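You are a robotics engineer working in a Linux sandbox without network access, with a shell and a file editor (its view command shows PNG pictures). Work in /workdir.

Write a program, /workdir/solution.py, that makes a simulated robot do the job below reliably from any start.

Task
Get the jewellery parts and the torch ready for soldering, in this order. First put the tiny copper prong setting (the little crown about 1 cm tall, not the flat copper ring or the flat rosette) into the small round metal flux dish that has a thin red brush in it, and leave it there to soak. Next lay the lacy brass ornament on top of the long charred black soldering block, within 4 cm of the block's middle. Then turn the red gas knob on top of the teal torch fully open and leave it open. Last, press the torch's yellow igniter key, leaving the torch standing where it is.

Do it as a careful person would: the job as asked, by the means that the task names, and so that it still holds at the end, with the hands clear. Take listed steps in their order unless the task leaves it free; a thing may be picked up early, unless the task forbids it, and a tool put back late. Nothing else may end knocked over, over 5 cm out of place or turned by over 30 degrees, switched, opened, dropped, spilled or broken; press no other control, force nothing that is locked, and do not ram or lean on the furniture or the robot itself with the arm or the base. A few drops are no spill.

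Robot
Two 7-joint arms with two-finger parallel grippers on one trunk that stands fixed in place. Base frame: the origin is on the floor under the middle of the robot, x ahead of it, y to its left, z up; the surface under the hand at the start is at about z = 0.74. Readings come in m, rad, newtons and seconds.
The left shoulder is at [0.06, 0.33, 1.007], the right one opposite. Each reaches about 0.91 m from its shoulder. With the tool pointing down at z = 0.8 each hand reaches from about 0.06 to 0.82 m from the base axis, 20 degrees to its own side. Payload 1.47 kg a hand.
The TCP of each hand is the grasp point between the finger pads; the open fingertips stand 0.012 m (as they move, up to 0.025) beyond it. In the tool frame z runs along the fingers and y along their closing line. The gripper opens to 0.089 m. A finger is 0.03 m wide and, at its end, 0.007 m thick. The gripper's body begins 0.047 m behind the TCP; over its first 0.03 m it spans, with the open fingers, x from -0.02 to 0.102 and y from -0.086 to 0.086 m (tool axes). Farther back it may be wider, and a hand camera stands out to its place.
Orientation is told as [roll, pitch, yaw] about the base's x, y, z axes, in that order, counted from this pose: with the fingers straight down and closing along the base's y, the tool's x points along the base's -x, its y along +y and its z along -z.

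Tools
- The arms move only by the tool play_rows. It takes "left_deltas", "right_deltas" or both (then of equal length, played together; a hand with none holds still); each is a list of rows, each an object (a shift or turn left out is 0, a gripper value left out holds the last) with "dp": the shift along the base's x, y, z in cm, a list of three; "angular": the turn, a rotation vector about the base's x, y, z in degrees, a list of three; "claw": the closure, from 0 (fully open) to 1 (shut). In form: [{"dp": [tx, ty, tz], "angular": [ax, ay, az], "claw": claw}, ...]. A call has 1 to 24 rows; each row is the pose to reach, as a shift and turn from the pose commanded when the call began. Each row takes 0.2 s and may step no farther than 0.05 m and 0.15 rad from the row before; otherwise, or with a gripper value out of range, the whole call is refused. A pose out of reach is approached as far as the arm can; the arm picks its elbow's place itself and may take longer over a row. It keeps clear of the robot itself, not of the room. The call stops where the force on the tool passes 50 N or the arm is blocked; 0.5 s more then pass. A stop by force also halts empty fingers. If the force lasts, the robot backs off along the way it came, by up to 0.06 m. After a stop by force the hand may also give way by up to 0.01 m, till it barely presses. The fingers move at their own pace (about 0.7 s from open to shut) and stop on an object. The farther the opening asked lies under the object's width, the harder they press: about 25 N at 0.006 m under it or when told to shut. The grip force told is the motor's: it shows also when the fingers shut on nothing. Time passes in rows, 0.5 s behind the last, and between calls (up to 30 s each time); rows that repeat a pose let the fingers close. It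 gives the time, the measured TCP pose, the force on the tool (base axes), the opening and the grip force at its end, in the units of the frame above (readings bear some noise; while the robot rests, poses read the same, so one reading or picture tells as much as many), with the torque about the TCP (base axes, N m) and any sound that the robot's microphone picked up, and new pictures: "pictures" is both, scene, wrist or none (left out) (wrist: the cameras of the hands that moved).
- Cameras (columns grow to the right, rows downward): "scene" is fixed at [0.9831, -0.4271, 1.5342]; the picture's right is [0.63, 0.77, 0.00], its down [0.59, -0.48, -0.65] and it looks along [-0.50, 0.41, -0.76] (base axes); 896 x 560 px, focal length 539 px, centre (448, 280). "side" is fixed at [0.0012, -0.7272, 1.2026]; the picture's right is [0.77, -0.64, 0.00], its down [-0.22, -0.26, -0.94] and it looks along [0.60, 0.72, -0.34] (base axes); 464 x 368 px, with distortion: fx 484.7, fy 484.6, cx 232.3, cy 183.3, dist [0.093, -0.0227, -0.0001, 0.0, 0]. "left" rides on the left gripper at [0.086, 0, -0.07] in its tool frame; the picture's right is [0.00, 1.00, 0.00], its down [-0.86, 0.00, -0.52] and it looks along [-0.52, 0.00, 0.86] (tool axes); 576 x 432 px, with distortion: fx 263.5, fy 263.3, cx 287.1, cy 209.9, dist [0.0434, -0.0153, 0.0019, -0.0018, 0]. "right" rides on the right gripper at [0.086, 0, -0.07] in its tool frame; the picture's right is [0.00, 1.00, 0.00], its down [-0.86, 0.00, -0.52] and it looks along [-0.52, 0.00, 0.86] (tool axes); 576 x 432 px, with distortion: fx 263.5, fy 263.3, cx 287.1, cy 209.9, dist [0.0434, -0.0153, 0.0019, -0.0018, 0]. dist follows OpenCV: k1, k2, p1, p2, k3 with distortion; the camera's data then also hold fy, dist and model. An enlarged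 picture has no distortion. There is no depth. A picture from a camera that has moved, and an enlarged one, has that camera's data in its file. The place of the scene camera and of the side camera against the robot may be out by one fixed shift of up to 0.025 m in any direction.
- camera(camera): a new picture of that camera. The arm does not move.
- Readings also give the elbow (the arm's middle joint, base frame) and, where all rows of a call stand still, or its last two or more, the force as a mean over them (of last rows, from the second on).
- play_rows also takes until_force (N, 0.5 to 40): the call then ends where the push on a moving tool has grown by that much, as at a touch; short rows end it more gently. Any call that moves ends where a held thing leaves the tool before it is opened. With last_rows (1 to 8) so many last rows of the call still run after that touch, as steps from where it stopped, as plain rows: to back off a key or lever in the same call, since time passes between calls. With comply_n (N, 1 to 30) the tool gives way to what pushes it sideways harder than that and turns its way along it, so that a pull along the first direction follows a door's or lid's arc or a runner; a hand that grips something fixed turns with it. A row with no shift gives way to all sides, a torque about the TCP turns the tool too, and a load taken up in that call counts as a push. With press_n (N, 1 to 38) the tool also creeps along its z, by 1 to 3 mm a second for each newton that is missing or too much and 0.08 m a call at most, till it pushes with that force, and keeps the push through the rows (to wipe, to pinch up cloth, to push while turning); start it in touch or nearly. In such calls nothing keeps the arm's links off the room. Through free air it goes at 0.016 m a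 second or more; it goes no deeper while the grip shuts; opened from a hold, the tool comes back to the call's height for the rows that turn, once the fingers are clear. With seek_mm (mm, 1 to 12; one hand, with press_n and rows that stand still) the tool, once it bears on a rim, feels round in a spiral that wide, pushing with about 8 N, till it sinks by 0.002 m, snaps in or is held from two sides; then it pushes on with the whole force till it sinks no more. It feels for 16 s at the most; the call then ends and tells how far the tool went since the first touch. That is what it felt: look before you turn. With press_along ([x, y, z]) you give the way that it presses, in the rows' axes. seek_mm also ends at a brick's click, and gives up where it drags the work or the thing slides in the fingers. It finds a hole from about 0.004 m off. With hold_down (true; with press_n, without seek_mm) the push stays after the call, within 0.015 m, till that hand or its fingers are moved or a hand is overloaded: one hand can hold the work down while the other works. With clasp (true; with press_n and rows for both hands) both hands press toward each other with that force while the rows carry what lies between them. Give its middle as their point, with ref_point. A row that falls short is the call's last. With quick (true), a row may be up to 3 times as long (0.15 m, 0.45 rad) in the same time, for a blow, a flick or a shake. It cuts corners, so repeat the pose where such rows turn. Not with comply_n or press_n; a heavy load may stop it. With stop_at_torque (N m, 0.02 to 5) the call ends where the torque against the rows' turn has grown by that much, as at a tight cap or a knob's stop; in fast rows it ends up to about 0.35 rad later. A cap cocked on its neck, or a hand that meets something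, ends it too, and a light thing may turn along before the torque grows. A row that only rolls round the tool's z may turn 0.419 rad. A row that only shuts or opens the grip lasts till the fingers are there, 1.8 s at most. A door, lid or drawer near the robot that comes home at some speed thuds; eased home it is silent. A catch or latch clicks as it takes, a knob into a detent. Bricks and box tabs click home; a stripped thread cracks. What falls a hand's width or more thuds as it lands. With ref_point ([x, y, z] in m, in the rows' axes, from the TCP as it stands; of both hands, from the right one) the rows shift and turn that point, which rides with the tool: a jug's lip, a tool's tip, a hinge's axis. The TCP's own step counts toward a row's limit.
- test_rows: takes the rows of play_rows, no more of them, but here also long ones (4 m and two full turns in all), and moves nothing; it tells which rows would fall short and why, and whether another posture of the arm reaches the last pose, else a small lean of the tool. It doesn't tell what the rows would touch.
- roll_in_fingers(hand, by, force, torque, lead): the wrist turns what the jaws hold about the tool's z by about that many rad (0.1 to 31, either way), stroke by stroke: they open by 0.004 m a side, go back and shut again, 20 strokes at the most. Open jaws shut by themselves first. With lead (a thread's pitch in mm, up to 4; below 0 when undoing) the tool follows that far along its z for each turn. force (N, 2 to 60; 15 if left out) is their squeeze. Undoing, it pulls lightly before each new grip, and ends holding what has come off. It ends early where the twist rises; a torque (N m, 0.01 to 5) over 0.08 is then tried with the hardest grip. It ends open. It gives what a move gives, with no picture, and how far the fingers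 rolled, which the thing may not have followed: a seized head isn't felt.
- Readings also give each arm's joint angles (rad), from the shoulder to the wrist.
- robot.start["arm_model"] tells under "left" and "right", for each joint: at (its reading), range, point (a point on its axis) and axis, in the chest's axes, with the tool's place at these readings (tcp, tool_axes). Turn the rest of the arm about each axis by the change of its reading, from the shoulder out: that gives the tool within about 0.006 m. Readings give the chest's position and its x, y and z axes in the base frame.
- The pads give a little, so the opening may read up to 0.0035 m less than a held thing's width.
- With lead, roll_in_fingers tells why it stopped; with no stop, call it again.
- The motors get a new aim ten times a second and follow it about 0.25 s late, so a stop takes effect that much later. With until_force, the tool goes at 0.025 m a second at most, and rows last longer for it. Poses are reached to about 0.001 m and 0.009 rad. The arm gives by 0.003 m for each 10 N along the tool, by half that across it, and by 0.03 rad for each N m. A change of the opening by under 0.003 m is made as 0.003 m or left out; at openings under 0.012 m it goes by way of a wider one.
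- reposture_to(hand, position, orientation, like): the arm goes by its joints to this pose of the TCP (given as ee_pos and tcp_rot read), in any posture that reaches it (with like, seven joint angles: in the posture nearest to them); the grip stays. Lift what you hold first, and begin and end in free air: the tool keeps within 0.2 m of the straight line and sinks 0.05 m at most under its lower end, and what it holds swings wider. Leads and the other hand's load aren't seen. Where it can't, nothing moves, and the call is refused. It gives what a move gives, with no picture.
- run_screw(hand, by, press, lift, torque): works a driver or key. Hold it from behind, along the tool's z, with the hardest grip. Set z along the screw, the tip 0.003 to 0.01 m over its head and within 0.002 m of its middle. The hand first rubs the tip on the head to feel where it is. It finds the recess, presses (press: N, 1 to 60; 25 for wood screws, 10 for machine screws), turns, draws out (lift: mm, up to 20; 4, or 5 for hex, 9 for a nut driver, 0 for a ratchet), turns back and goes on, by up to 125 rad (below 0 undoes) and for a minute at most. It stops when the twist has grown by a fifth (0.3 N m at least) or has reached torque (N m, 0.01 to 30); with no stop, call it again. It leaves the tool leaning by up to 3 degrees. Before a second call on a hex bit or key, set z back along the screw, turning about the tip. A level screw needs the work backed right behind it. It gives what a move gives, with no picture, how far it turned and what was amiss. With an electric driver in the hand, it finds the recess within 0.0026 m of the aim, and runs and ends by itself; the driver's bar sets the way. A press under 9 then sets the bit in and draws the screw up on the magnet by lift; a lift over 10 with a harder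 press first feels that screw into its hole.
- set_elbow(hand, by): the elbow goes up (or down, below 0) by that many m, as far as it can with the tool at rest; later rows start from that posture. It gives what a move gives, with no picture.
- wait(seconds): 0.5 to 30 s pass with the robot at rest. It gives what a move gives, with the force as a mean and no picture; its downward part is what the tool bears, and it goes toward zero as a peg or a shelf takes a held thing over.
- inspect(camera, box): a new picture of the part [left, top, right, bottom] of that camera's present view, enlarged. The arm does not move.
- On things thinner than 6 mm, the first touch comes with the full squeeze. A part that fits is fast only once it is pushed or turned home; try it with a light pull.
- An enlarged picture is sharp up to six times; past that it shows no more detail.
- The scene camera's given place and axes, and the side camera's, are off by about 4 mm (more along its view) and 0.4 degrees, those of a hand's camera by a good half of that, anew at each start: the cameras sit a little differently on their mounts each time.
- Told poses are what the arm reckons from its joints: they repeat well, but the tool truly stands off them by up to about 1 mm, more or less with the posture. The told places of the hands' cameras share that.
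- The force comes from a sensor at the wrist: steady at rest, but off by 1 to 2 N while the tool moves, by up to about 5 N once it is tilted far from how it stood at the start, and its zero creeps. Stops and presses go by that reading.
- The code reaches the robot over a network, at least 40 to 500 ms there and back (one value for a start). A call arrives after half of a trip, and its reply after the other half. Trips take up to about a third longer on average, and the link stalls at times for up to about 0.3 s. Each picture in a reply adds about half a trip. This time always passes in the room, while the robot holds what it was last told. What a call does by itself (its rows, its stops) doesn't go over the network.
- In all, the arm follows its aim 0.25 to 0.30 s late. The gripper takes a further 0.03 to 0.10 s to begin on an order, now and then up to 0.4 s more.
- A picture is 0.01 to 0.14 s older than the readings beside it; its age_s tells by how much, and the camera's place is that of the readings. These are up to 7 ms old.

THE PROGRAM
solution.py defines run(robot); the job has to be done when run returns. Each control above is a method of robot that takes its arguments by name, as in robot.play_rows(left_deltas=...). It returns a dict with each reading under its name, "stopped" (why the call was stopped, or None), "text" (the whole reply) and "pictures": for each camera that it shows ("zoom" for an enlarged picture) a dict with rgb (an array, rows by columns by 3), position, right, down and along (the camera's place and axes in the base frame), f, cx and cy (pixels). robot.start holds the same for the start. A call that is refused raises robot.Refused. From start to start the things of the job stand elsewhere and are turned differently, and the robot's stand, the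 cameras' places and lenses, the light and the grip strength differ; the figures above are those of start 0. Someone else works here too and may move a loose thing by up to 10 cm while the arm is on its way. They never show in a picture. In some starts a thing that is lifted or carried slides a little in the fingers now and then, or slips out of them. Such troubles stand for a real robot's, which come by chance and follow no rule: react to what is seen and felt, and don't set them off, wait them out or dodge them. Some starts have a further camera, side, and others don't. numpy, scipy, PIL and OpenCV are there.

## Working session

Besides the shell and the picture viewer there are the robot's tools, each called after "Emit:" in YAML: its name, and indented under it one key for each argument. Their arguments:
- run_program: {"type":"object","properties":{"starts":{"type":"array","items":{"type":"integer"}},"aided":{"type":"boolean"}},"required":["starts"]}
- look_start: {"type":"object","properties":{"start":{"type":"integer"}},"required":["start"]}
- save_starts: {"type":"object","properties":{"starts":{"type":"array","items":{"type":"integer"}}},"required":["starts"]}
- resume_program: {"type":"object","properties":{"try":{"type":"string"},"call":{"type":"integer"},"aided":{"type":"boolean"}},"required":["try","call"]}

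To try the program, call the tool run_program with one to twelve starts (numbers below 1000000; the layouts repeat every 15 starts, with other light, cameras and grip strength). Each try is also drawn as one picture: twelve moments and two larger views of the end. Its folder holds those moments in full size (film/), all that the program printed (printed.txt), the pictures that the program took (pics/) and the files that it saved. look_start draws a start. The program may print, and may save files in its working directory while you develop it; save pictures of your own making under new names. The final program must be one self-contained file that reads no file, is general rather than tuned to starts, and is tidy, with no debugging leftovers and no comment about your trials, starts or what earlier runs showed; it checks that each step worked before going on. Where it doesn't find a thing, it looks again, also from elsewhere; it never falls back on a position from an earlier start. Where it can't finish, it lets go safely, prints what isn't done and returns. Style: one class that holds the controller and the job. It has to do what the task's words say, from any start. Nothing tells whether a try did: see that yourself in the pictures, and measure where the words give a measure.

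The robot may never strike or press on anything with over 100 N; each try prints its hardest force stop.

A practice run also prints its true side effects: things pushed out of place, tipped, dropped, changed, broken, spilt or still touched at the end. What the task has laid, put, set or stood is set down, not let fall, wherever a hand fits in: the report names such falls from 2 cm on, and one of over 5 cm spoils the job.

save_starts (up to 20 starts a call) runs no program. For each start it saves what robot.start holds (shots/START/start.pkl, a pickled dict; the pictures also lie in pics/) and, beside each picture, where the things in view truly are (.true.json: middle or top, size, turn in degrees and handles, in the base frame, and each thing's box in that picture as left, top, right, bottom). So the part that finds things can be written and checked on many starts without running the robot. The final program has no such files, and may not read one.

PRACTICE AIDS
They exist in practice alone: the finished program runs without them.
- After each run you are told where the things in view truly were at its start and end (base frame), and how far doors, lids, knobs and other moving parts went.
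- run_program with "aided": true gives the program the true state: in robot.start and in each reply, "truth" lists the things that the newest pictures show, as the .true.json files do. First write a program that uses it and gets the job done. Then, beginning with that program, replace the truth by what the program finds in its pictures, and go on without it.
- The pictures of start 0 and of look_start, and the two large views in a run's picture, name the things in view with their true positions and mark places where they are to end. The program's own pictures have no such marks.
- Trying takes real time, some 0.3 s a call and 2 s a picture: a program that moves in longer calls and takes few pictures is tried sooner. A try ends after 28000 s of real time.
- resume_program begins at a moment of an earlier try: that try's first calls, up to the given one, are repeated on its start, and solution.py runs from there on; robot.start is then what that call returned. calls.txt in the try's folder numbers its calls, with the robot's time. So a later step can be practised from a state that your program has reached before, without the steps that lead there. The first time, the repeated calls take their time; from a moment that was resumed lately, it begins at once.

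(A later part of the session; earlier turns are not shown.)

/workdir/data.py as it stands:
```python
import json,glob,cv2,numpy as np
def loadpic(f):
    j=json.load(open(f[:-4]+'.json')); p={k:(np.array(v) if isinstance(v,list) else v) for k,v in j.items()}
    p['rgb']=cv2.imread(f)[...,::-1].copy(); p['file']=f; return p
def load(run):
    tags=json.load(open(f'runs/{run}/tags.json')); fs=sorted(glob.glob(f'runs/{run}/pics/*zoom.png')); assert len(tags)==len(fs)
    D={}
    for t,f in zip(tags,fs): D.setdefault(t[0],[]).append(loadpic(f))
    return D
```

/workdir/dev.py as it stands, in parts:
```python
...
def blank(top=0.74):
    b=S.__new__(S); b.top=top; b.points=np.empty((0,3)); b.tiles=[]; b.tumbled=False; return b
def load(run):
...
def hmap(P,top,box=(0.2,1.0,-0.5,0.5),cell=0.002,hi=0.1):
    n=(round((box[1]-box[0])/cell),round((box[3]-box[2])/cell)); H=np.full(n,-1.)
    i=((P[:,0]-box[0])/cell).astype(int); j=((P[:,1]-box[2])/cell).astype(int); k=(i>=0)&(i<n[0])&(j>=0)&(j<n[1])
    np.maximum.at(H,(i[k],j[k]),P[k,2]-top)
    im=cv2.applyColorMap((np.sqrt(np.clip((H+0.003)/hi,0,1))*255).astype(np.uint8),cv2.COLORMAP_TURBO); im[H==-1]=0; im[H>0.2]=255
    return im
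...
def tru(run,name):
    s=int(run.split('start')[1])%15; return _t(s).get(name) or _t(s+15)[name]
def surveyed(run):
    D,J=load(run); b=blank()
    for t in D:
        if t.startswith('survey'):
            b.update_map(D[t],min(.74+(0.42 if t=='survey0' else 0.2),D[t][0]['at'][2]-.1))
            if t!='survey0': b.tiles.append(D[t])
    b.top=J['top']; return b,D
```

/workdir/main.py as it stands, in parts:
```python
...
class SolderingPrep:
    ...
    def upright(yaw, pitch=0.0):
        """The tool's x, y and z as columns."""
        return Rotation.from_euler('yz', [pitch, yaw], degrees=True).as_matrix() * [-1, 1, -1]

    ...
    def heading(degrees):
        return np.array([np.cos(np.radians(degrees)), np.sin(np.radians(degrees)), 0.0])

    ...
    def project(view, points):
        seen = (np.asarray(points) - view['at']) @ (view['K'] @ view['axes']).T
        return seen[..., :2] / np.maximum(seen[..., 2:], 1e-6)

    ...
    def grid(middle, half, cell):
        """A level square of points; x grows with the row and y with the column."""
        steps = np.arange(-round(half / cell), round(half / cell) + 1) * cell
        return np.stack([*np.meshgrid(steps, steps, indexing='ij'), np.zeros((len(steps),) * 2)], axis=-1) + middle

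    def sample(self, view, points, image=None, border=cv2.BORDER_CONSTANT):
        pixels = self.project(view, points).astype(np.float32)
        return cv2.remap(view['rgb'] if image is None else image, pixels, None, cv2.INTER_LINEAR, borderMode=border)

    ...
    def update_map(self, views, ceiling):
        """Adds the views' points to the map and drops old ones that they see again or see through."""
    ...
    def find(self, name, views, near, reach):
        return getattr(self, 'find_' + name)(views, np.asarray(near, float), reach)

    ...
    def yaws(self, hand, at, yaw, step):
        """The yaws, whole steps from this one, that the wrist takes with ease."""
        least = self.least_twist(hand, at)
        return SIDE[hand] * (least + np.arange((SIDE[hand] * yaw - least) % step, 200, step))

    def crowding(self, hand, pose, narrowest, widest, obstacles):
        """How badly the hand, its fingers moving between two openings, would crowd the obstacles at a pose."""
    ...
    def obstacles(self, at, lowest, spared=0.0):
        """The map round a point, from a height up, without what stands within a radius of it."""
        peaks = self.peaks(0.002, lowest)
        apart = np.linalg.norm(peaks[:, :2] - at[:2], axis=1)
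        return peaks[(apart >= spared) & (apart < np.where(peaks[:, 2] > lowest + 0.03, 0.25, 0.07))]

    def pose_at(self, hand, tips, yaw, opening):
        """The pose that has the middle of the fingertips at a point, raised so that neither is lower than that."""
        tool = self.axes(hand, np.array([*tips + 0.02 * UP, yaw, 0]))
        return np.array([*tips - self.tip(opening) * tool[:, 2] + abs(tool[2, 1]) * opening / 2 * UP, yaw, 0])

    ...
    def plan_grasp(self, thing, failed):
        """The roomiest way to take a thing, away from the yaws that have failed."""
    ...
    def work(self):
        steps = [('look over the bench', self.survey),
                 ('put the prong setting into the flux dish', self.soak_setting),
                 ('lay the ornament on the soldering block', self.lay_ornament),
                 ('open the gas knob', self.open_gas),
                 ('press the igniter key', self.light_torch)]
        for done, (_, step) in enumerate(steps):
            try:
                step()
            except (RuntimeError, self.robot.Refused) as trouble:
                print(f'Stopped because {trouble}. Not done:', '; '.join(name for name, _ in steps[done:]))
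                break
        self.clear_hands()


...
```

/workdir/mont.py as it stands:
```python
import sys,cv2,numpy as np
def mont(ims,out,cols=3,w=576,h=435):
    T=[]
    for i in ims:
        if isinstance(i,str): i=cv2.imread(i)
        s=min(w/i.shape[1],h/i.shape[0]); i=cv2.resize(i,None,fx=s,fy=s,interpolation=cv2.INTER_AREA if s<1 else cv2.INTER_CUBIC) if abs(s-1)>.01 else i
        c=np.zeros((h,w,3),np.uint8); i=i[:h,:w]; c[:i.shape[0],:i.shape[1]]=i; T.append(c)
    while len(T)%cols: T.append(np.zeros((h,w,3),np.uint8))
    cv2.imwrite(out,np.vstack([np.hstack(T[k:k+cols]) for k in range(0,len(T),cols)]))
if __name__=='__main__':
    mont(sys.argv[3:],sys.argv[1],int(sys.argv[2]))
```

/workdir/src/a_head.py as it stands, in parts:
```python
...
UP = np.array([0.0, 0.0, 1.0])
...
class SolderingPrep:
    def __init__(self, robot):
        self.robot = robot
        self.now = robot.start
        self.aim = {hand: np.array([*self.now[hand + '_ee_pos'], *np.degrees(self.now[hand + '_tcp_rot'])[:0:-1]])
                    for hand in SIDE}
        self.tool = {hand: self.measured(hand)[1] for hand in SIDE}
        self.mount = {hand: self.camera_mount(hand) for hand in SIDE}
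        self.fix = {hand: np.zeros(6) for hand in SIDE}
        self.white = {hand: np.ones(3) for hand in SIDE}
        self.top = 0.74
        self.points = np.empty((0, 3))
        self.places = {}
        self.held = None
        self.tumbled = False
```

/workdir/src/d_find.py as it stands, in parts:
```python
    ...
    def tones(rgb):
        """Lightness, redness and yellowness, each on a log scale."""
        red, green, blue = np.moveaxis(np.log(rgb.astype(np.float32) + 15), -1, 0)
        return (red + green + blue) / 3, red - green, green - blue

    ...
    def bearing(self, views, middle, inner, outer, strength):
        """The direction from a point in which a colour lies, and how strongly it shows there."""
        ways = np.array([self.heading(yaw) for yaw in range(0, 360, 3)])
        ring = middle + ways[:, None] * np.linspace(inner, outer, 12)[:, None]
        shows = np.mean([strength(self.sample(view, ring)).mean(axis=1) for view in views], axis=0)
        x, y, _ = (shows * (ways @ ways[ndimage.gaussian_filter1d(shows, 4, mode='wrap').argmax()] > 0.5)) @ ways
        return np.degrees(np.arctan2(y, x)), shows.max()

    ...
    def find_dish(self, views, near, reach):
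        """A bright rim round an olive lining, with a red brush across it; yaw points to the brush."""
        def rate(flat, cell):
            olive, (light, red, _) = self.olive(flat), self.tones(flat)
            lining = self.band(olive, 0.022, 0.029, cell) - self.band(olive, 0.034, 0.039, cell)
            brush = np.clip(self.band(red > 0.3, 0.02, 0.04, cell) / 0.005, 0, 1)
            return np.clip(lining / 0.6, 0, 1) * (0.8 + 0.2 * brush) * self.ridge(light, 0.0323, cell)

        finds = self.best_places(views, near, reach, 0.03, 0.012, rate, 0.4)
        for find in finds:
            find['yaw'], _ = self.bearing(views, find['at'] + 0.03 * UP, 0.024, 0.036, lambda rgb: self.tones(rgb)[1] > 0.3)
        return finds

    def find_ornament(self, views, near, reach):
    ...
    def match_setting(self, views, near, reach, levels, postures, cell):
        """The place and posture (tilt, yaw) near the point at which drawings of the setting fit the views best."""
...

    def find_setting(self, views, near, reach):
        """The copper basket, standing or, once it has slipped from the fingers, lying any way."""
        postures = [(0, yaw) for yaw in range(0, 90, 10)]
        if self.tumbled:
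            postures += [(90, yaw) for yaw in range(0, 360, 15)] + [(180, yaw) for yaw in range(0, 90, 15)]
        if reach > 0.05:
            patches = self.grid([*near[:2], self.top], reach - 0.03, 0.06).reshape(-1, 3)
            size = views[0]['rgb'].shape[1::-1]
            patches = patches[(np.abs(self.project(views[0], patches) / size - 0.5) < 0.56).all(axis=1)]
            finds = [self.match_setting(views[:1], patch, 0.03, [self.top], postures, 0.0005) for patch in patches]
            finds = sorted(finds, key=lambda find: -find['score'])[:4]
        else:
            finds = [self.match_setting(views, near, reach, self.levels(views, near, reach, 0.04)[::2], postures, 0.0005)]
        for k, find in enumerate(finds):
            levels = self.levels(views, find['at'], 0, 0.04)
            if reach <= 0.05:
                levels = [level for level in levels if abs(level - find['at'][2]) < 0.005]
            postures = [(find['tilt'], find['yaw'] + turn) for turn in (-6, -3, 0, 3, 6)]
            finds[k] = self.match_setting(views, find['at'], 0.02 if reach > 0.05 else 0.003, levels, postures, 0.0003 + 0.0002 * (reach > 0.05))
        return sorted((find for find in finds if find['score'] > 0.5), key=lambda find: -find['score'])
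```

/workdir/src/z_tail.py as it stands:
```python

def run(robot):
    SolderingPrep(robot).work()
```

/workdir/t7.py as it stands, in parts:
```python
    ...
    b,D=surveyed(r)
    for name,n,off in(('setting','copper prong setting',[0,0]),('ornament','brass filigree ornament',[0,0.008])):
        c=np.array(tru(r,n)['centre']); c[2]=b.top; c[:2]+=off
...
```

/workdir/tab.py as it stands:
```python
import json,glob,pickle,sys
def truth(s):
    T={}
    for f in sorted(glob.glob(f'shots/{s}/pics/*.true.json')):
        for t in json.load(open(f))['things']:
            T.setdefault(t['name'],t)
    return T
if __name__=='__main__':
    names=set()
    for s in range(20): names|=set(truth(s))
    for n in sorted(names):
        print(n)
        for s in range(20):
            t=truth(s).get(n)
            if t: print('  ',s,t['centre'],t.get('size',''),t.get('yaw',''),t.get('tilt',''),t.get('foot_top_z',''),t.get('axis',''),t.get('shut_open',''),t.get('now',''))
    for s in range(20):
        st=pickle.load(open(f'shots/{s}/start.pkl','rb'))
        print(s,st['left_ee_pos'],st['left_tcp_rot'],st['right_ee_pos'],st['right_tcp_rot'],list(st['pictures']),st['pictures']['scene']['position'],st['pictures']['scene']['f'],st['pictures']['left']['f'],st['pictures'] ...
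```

View /workdir/v/a.png

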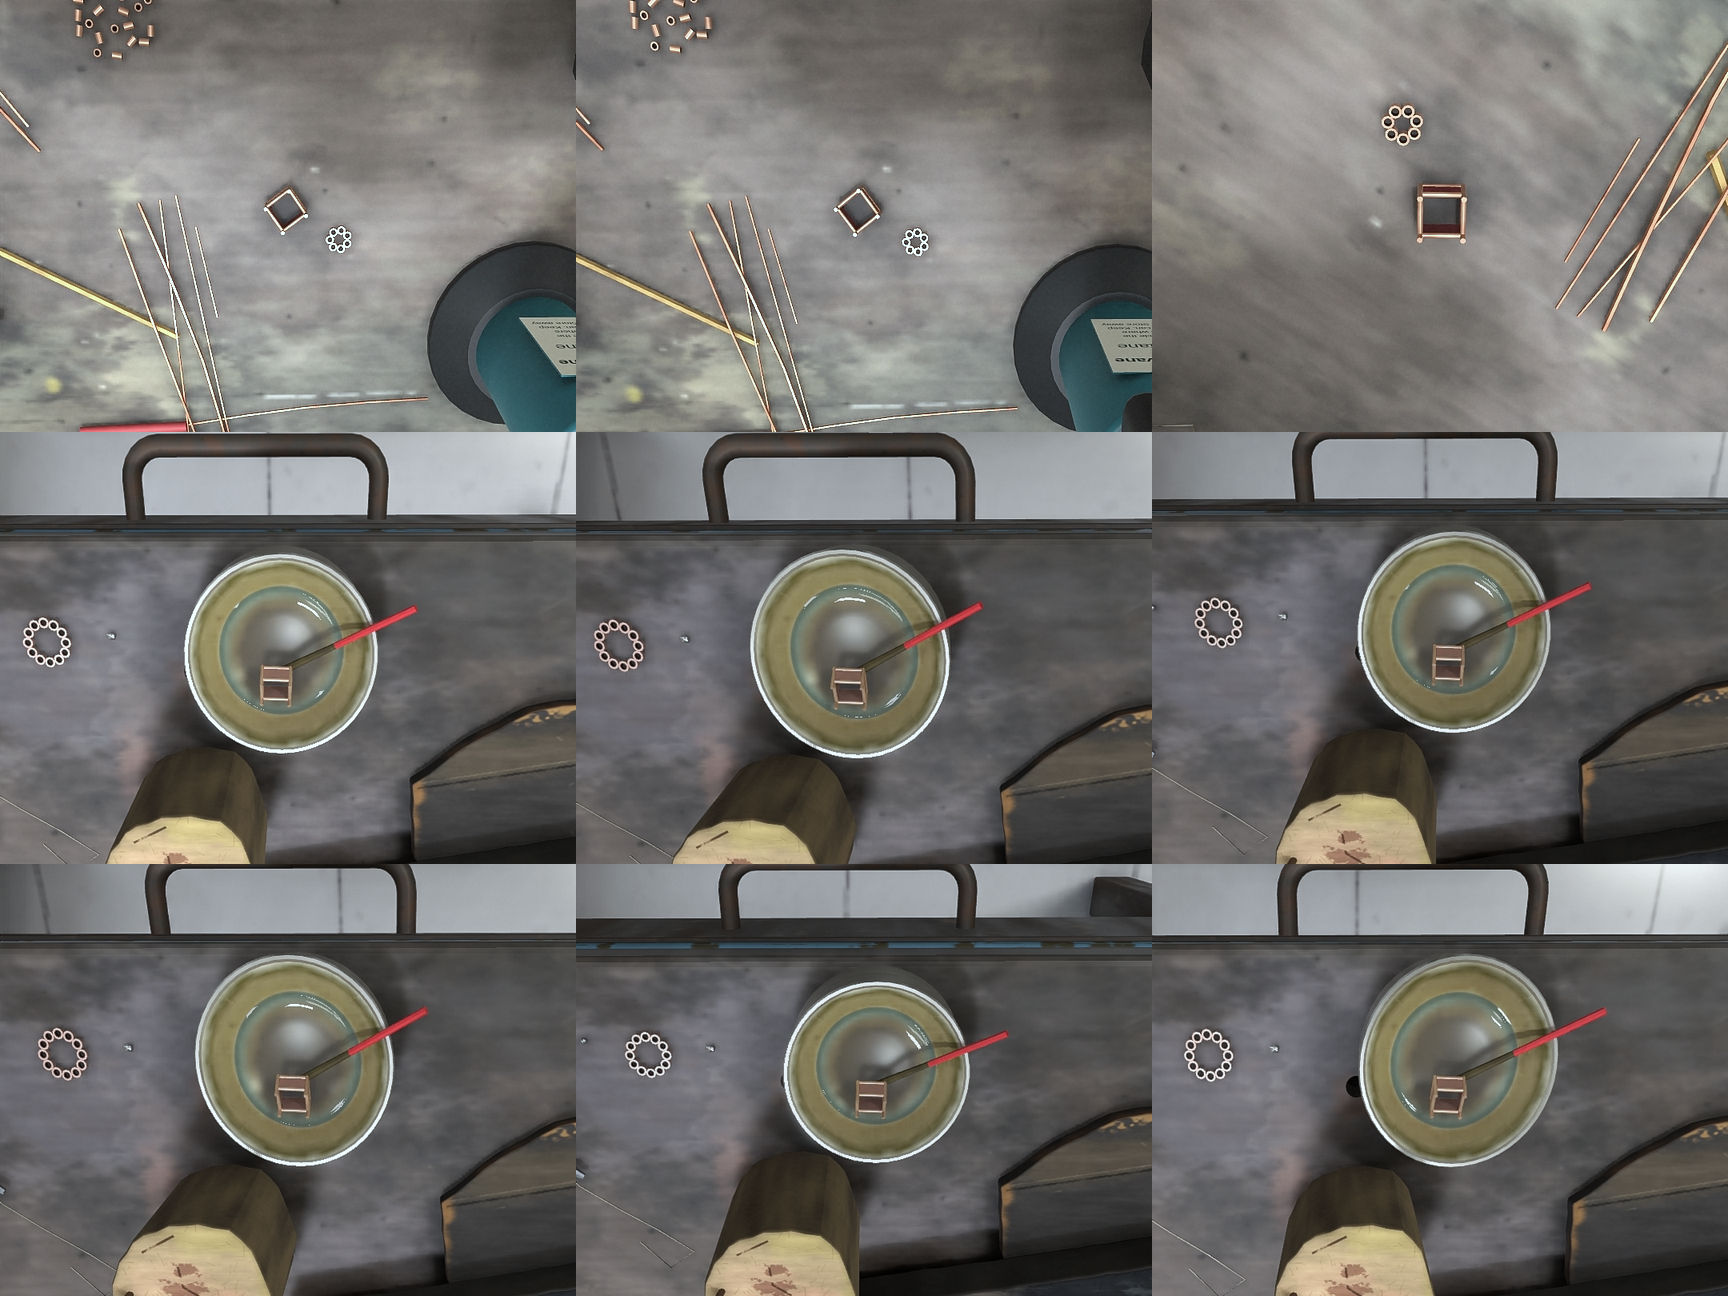

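```bash
cd /workdir && cat > t8.py <<'E'
from dev import *
ims=[]
for r,hand in (('012_start31','right'),('012_start33','left'),('012_start38','right')):
    b,D=surveyed(r); c=np.array(tru(r,'copper prong setting')['centre']); c[2]=b.top
    b.update_map(D['dish26'],0.9)
    b.update_map(D['setting30'],0.9); x=b.find('setting',D['setting30'],c,0.04)[0]; x.update(name='setting',hand=hand); at=x['at']
    O=b.obstacles(at,at[2]+.004,.011)
    for yaw in b.yaws(hand,at,x['yaw'],90):
        print(r,round(yaw),[round(b.crowding(hand,b.pose_at(hand,at+o*b.heading(yaw)+[0,0,.0025],yaw,.011),.011,.022,O)) for o in np.arange(-0.009, 0.01, 0.003)])
    im=hmap(b.points,at[2],(at[0]-.15,at[0]+.15,at[1]-.15,at[1]+.15),0.002,0.2); im=cv2.resize(im,None,fx=4,fy=4,interpolation=cv2.INTER_NEAREST)
    pose=b.plan_grasp(x,[]); R=b.upright(pose[3])
    for x0,x1,y in((-.015,.015,.045),(-.01,.01,.061),(-.038,.038,.052),(-.055,.105,.02)):
        q=np.array([[x0,-y,0],[x0,y,0],[x1,y,0],[x1,-y,0]])@R.T+pose[:3]
        cv2.polylines(im,[((q-at)[:,1::-1]*2000+300).astype(np.int32)],True,(255,255,255),1)
    ims.append(im)
mont(ims,'v/b.png',3,600,600)
E
python3 t8.py
```

```text
012_start31 -17 [1232, 1215, 1317, 1372, 1450, 1567, 1666]
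012_start31 -107 [1118, 1454, 1583, 1573, 1513, 1404, 1276]
012_start33 13 [2787, 2684, 2507, 1918, 1572, 1383, 1349]
012_start33 103 [3866, 5164, 7115, 9647, 12489, 14655, 16357]
012_start38 6 [898, 832, 772, 679, 742, 802, 628]
012_start38 -84 [862, 661, 586, 563, 414, 260, 219]
012_start38 -174 [628, 802, 742, 679, 772, 832, 898]
```

View /workdir/v/b.png

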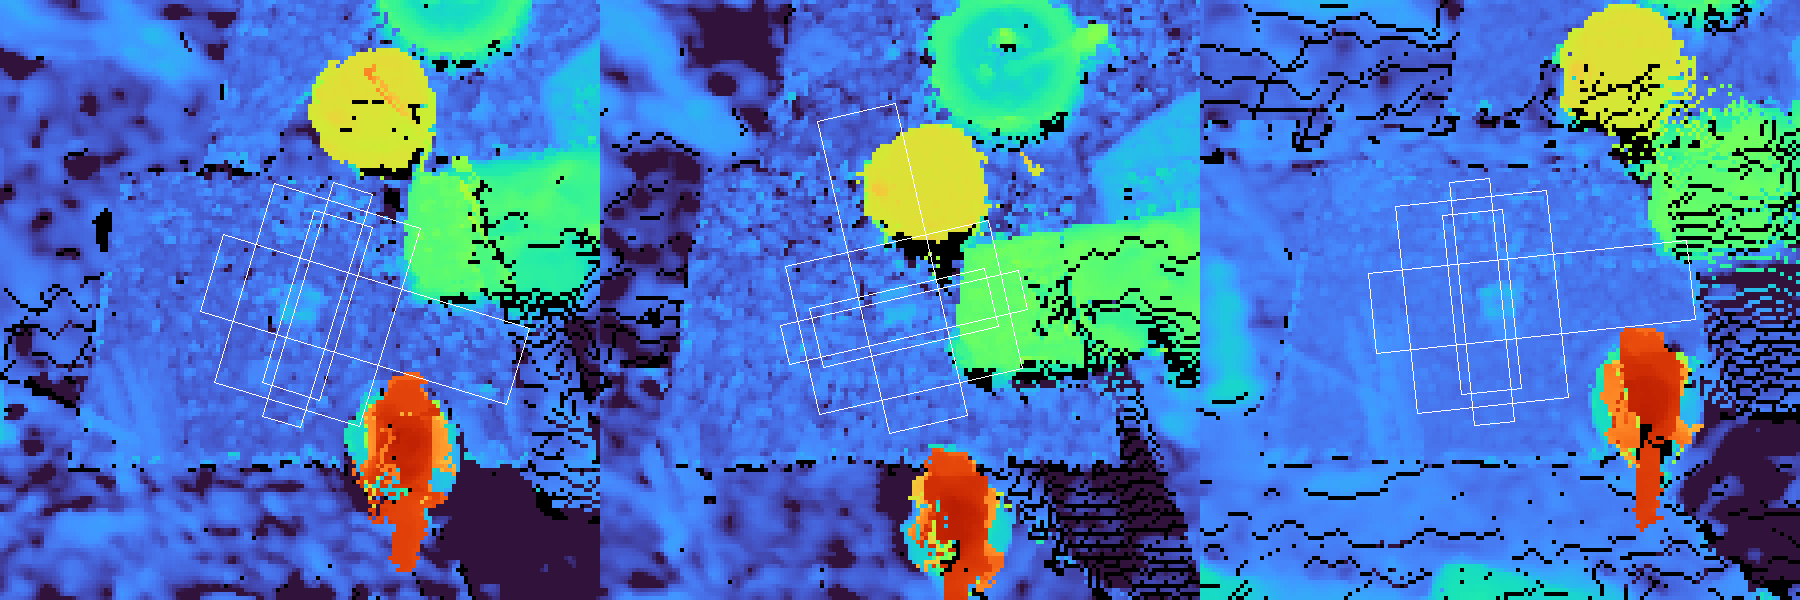

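```bash
cd /workdir && cat > t8.py <<'E'
from dev import *
ims=[]
for r in ('012_start31','012_start33','012_start38'):
    b,D=surveyed(r); c=np.array(tru(r,'flux dish')['centre']); c[2]=b.top
    T=[t for t in D if t.startswith('dish')]
    b.update_map(D[T[0]],0.9); d=b.find('dish',D[T[0]],c,0.04)[0]
    rr=np.linalg.norm(b.points[:,:2]-d['at'][:2],axis=1)
    print(r,d,[round(1000*(np.median(b.points[(abs(rr-x/1000)<.001),2])-np.median(b.points[(abs(rr-0.045)<.003),2])),1) for x in range(2,36,2)])
    for t in (T[0],T[-1]):
        ims.append(b.sample(D[t][0],b.grid(d['at']+[0,0,.018],.05,.0002))[...,::-1].copy())
        for k in range(1,5): cv2.circle(ims[-1],(250,250),50*k,(255,0,0),1)
b,D=surveyed('012_start38'); T=[t for t in D if t.startswith('block')]
b.update_map(D[T[-1]],0.94)
ims+=[D[T[-1]][0]['rgb'][...,::-1],hmap(b.points,b.top,(.3,.7,0,.4),.002)]
mont(ims,'v/a.png',4,450,450)
E
python3 t8.py
```

```text
012_start31 {'score': np.float32(0.9843429), 'at': array([0.2875 , 0.0645 , 0.74075]), 'yaw': np.float64(99.54556270726535)} [np.float64(13.6), np.float64(14.3), np.float64(14.8), np.float64(15.5), np.float64(15.6), np.float64(17.9), np.float64(15.8), np.float64(14.3), np.float64(14.7), np.float64(14.9), np.float64(15.3), np.float64(17.0), np.float64(19.9), np.float64(23.3), np.float64(24.4), np.float64(25.8), np.float64(25.5)]
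012_start33 {'score': np.float32(0.9830981), 'at': array([0.34   , 0.065  , 0.73475]), 'yaw': np.float64(99.78271942665835)} [np.float64(11.8), np.float64(11.6), np.float64(12.7), np.float64(13.2), np.float64(13.6), np.float64(16.3), np.float64(14.6), np.float64(13.2), np.float64(13.5), np.float64(13.6), np.float64(14.0), np.float64(15.6), np.float64(18.8), np.float64(22.0), np.float64(23.2), np.float64(24.6), np.float64(24.5)]
012_start38 {'score': np.float32(0.9831526), 'at': array([0.3905 , 0.065  , 0.73925]), 'yaw': np.float64(99.21690344983507)} [np.float64(15.4), np.float64(15.6), np.float64(16.9), np.float64(17.1), np.float64(17.0), np.float64(17.0), np.float64(16.3), np.float64(14.3), np.float64(15.1), np.float64(15.4), np.float64(16.1), np.float64(17.1), np.float64(20.5), np.float64(22.5), np.float64(24.0), np.float64(26.1), np.float64(25.9)]
```

View /workdir/v/a.png

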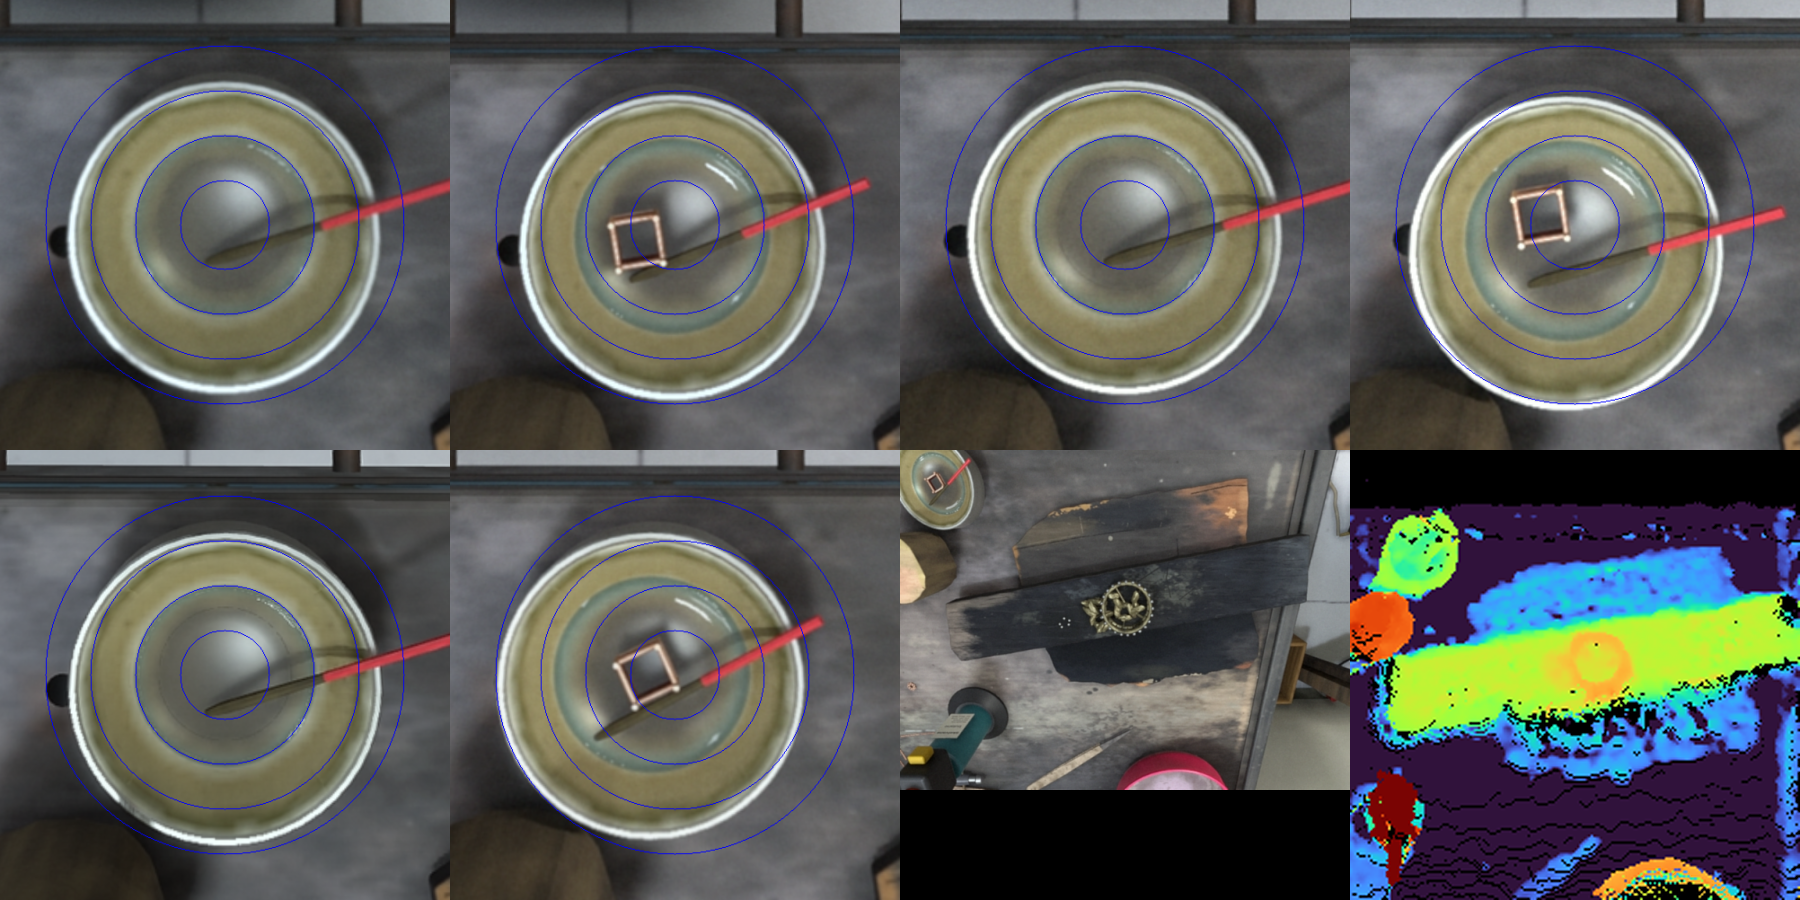

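```bash
cd /workdir && cat > t8.py <<'E'
import numpy as np,itertools
h=lambda a:np.array([np.cos(np.radians(a)),np.sin(np.radians(a)),0])
wall=np.array([r*h(a)+[0,0,(r-22)*1.3] for r in np.arange(22,33,.5) for a in range(0,360,4)])
tip=np.array([8,-4,0.]); rim=np.array([-5.7,32,0.])
br=np.array([tip+(rim-tip)*t+[0,0,2+16*t]+s*h(20) for t in np.arange(0,1.4,.02) for s in(-1.5,0,1.5)])
O=np.vstack([wall,br])
for tips in (2.5,4):
  for off in (0,3,6,9):
    res=[]
    for x,y,yaw in itertools.product(range(-14,15),range(-14,15),range(0,360,10)):
        d=O-[x,y,0]; u=d@h(yaw); v=abs(d@h(yaw+90))
        fin=(abs(u-off)<15.5)&(v>5)&(v<15); st=(abs(u)<6.5)&(v<6.5)
        res.append((max(O[fin,2].max(initial=0)-tips,O[st,2].max(initial=0)),x,y,yaw))
    res.sort(); print(tips,off,[tuple(np.round(r,1).tolist()) for r in res[:4]])
E
python3 t8.py
```

```text
2.5 0 [(2.1, -3.0, -5.0, 60.0), (2.1, -3.0, -5.0, 240.0), (2.7, -4.0, -4.0, 60.0), (2.7, -4.0, -4.0, 240.0)]
2.5 3 [(2.1, -2.0, -8.0, 70.0), (2.3, -1.0, -8.0, 70.0), (2.6, -2.0, -7.0, 70.0), (2.6, 0.0, -8.0, 80.0)]
2.5 6 [(1.4, -2.0, -10.0, 70.0), (1.7, 0.0, -10.0, 80.0), (2.0, 1.0, -10.0, 80.0), (2.1, -6.0, -10.0, 60.0)]
2.5 9 [(1.4, 3.0, -12.0, 90.0), (1.4, -3.0, -13.0, 70.0), (1.4, 0.0, -13.0, 80.0), (1.7, 0.0, -12.0, 80.0)]
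4 0 [(0.6, -3.0, -5.0, 60.0), (0.6, -3.0, -5.0, 240.0), (1.2, -4.0, -4.0, 60.0), (1.2, -4.0, -4.0, 240.0)]
4 3 [(0.6, -2.0, -8.0, 70.0), (1.2, -5.0, -8.0, 60.0), (1.2, -5.0, -7.0, 60.0), (1.2, -5.0, -6.0, 60.0)]
4 6 [(0.0, -2.0, -10.0, 70.0), (0.2, 0.0, -10.0, 80.0), (0.6, -6.0, -10.0, 60.0), (0.6, -3.0, -11.0, 70.0)]
4 9 [(0.0, -3.0, -13.0, 70.0), (0.0, 0.0, -13.0, 80.0), (0.0, 3.0, -12.0, 90.0), (0.2, 0.0, -12.0, 80.0)]
```

```bash
cd /workdir && python3 - <<'E'
import re
def sub(f,a,b,n=1):
    s=open(f).read(); assert s.count(a)>=1,(f,a); open(f,'w').write(s.replace(a,b,n))
f='src/d_find.py'
sub(f,'''        """A bright rim round an olive lining, with a red brush across it; yaw points to the brush."""''','''        """A bright rim round an olive lining, with a red brush across it."""''')
sub(f,'''        for find in finds:
            find['yaw'], _ = self.bearing(views, find['at'] + 0.03 * UP, 0.024, 0.036, lambda rgb: self.tones(rgb)[1] > 0.3)
        return finds
''','''        return [dict(find, brush=self.trace_brush(views, find['at'])) for find in finds]

    def trace_brush(self, views, dish):
        """Points along the brush, from its tip on the dish's floor to its red end beyond the rim."""
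        along = np.linspace(-0.038, 0.02, 59)[:, None]
        lines = np.array([dish + 0.0323 * self.heading(yaw) + 0.0315 * UP + along * (self.heading(yaw + skew) + 0.42 * UP)
                          for yaw in range(0, 360, 2) for skew in range(-36, 37, 3)])
        red = sum(np.clip(self.tones(self.sample(view, lines))[1] - 0.2, 0, 0.6).sum(axis=1) for view in views)
        return lines[red >= 0.85 * red.max()].mean(axis=0)
''')
s=open(f).read(); i=s.index('    def find_setting')
s=s[:i]+'''    def find_setting(self, views, near, reach):
        """The copper basket: standing or, once it has been handled, lying or leaning any way."""
        standing = [(0, yaw) for yaw in range(0, 90, 10)]
        lying = [(90, yaw) for yaw in range(0, 360, 15)] + [(180, yaw) for yaw in range(0, 90, 15)]
        leaning = [(tilt, yaw) for tilt in (30, 60, 120, 150) for yaw in range(0, 360, 20)]
        if reach > 0.05:
            patches = self.grid([*near[:2], self.top], reach - 0.03, 0.06).reshape(-1, 3)
            size = views[0]['rgb'].shape[1::-1]
            patches = patches[(np.abs(self.project(views[0], patches) / size - 0.5) < 0.56).all(axis=1)]
            finds = [self.match_setting(views[:1], patch, 0.03, [self.top], standing + lying * self.handled, 0.0005)
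                     for patch in patches]
            levels = self.levels(views, near, 0, 0.04)
            finds = [self.refine_setting(views, find, 0.02, levels, 0.0005)
                     for find in sorted(finds, key=lambda find: -find['score'])[:4]]
        else:
            finds, levels = [], self.levels(views, near, reach, 0.04)
            for postures in (standing, lying + leaning)[:1 + self.handled]:
                if not finds or finds[0]['score'] < 0.65:
                    rough = self.match_setting(views, near, reach, levels[::2], postures, 0.0005)
                    close = [level for level in levels if abs(level - rough['at'][2]) < 0.005]
                    finds.append(self.refine_setting(views, rough, 0.003, close, 0.0003))
        return sorted((find for find in finds if find['score'] > 0.5), key=lambda find: -find['score'])

    def refine_setting(self, views, find, reach, levels, cell):
        postures = [(find['tilt'], find['yaw'] + turn) for turn in (-8, -4, -2, 0, 2, 4, 8)]
        return self.match_setting(views, find['at'], reach, levels, postures, cell)
'''
open(f,'w').write(s)
sub('src/a_head.py','self.tumbled = False','self.handled = False')
sub('dev.py','b.tumbled=False','b.handled=False')
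E
cat > t8.py <<'E'
from dev import *
ims=[]
for r in ('012_start31','012_start33','012_start38','012_start32'):
    b,D=surveyed(r); c=np.array(tru(r,'flux dish')['centre']); c[2]=b.top
    T=[t for t in D if t.startswith('dish')]
    for t in (T[0],T[-1]):
        t0=time.time(); d=b.find('dish',D[t],c,0.04)[0]; print(r,round(d['score'],2),(1000*(d['brush'][0]-d['at'])).round(1),round(time.time()-t0,1))
        im=D[t][0]['rgb'][...,::-1].copy()
        for p in b.project(D[t][0],d['brush'][::4]): cv2.circle(im,tuple(int(x) for x in p),1,(255,255,0),-1)
        x,y=b.project(D[t][0],d['at']+[0,0,.02]).astype(int); ims.append(im[max(0,y-250):y+250,max(0,x-250):x+250])
b.handled=True
for t in ('setting39','setting47','setting57','setting61'):
    t0=time.time(); v=D[t]; print(t,b.find('setting',v,v[0]['aimed'],0.04 if t!='setting61' else 0.27),round(time.time()-t0,1))
mont(ims,'v/a.png',4,400,400)
E
python3 t8.py
```

```text
012_start31 0.98 [ 8.7 -3.3 15.5] 0.8
012_start31 0.96 [ 7.3 -3.1 15.5] 0.8
012_start33 0.98 [ 8.7 -3.3 15.5] 0.8
012_start33 0.98 [ 8.6 -3.4 15.5] 0.8
012_start38 0.98 [ 9.  -3.2 15.5] 0.8
012_start38 0.64 [ 9.4 -1.5 15.5] 0.8
012_start32 0.99 [ 8.7 -3.1 15.5] 0.8
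012_start32 0.96 [ 8.2 -2.5 15.5] 0.8
setting39 [] 11.7
setting47 [{'score': np.float32(0.7114806), 'at': array([0.5028 , 0.0031 , 0.73575]), 'tilt': 0, 'yaw': 40}] 1.1
setting57 [{'score': np.float32(0.53005904), 'at': array([0.39787217, 0.05846506, 0.75375   ]), 'tilt': 30, 'yaw': 88}] 11.8
setting61 [] 8.4
```

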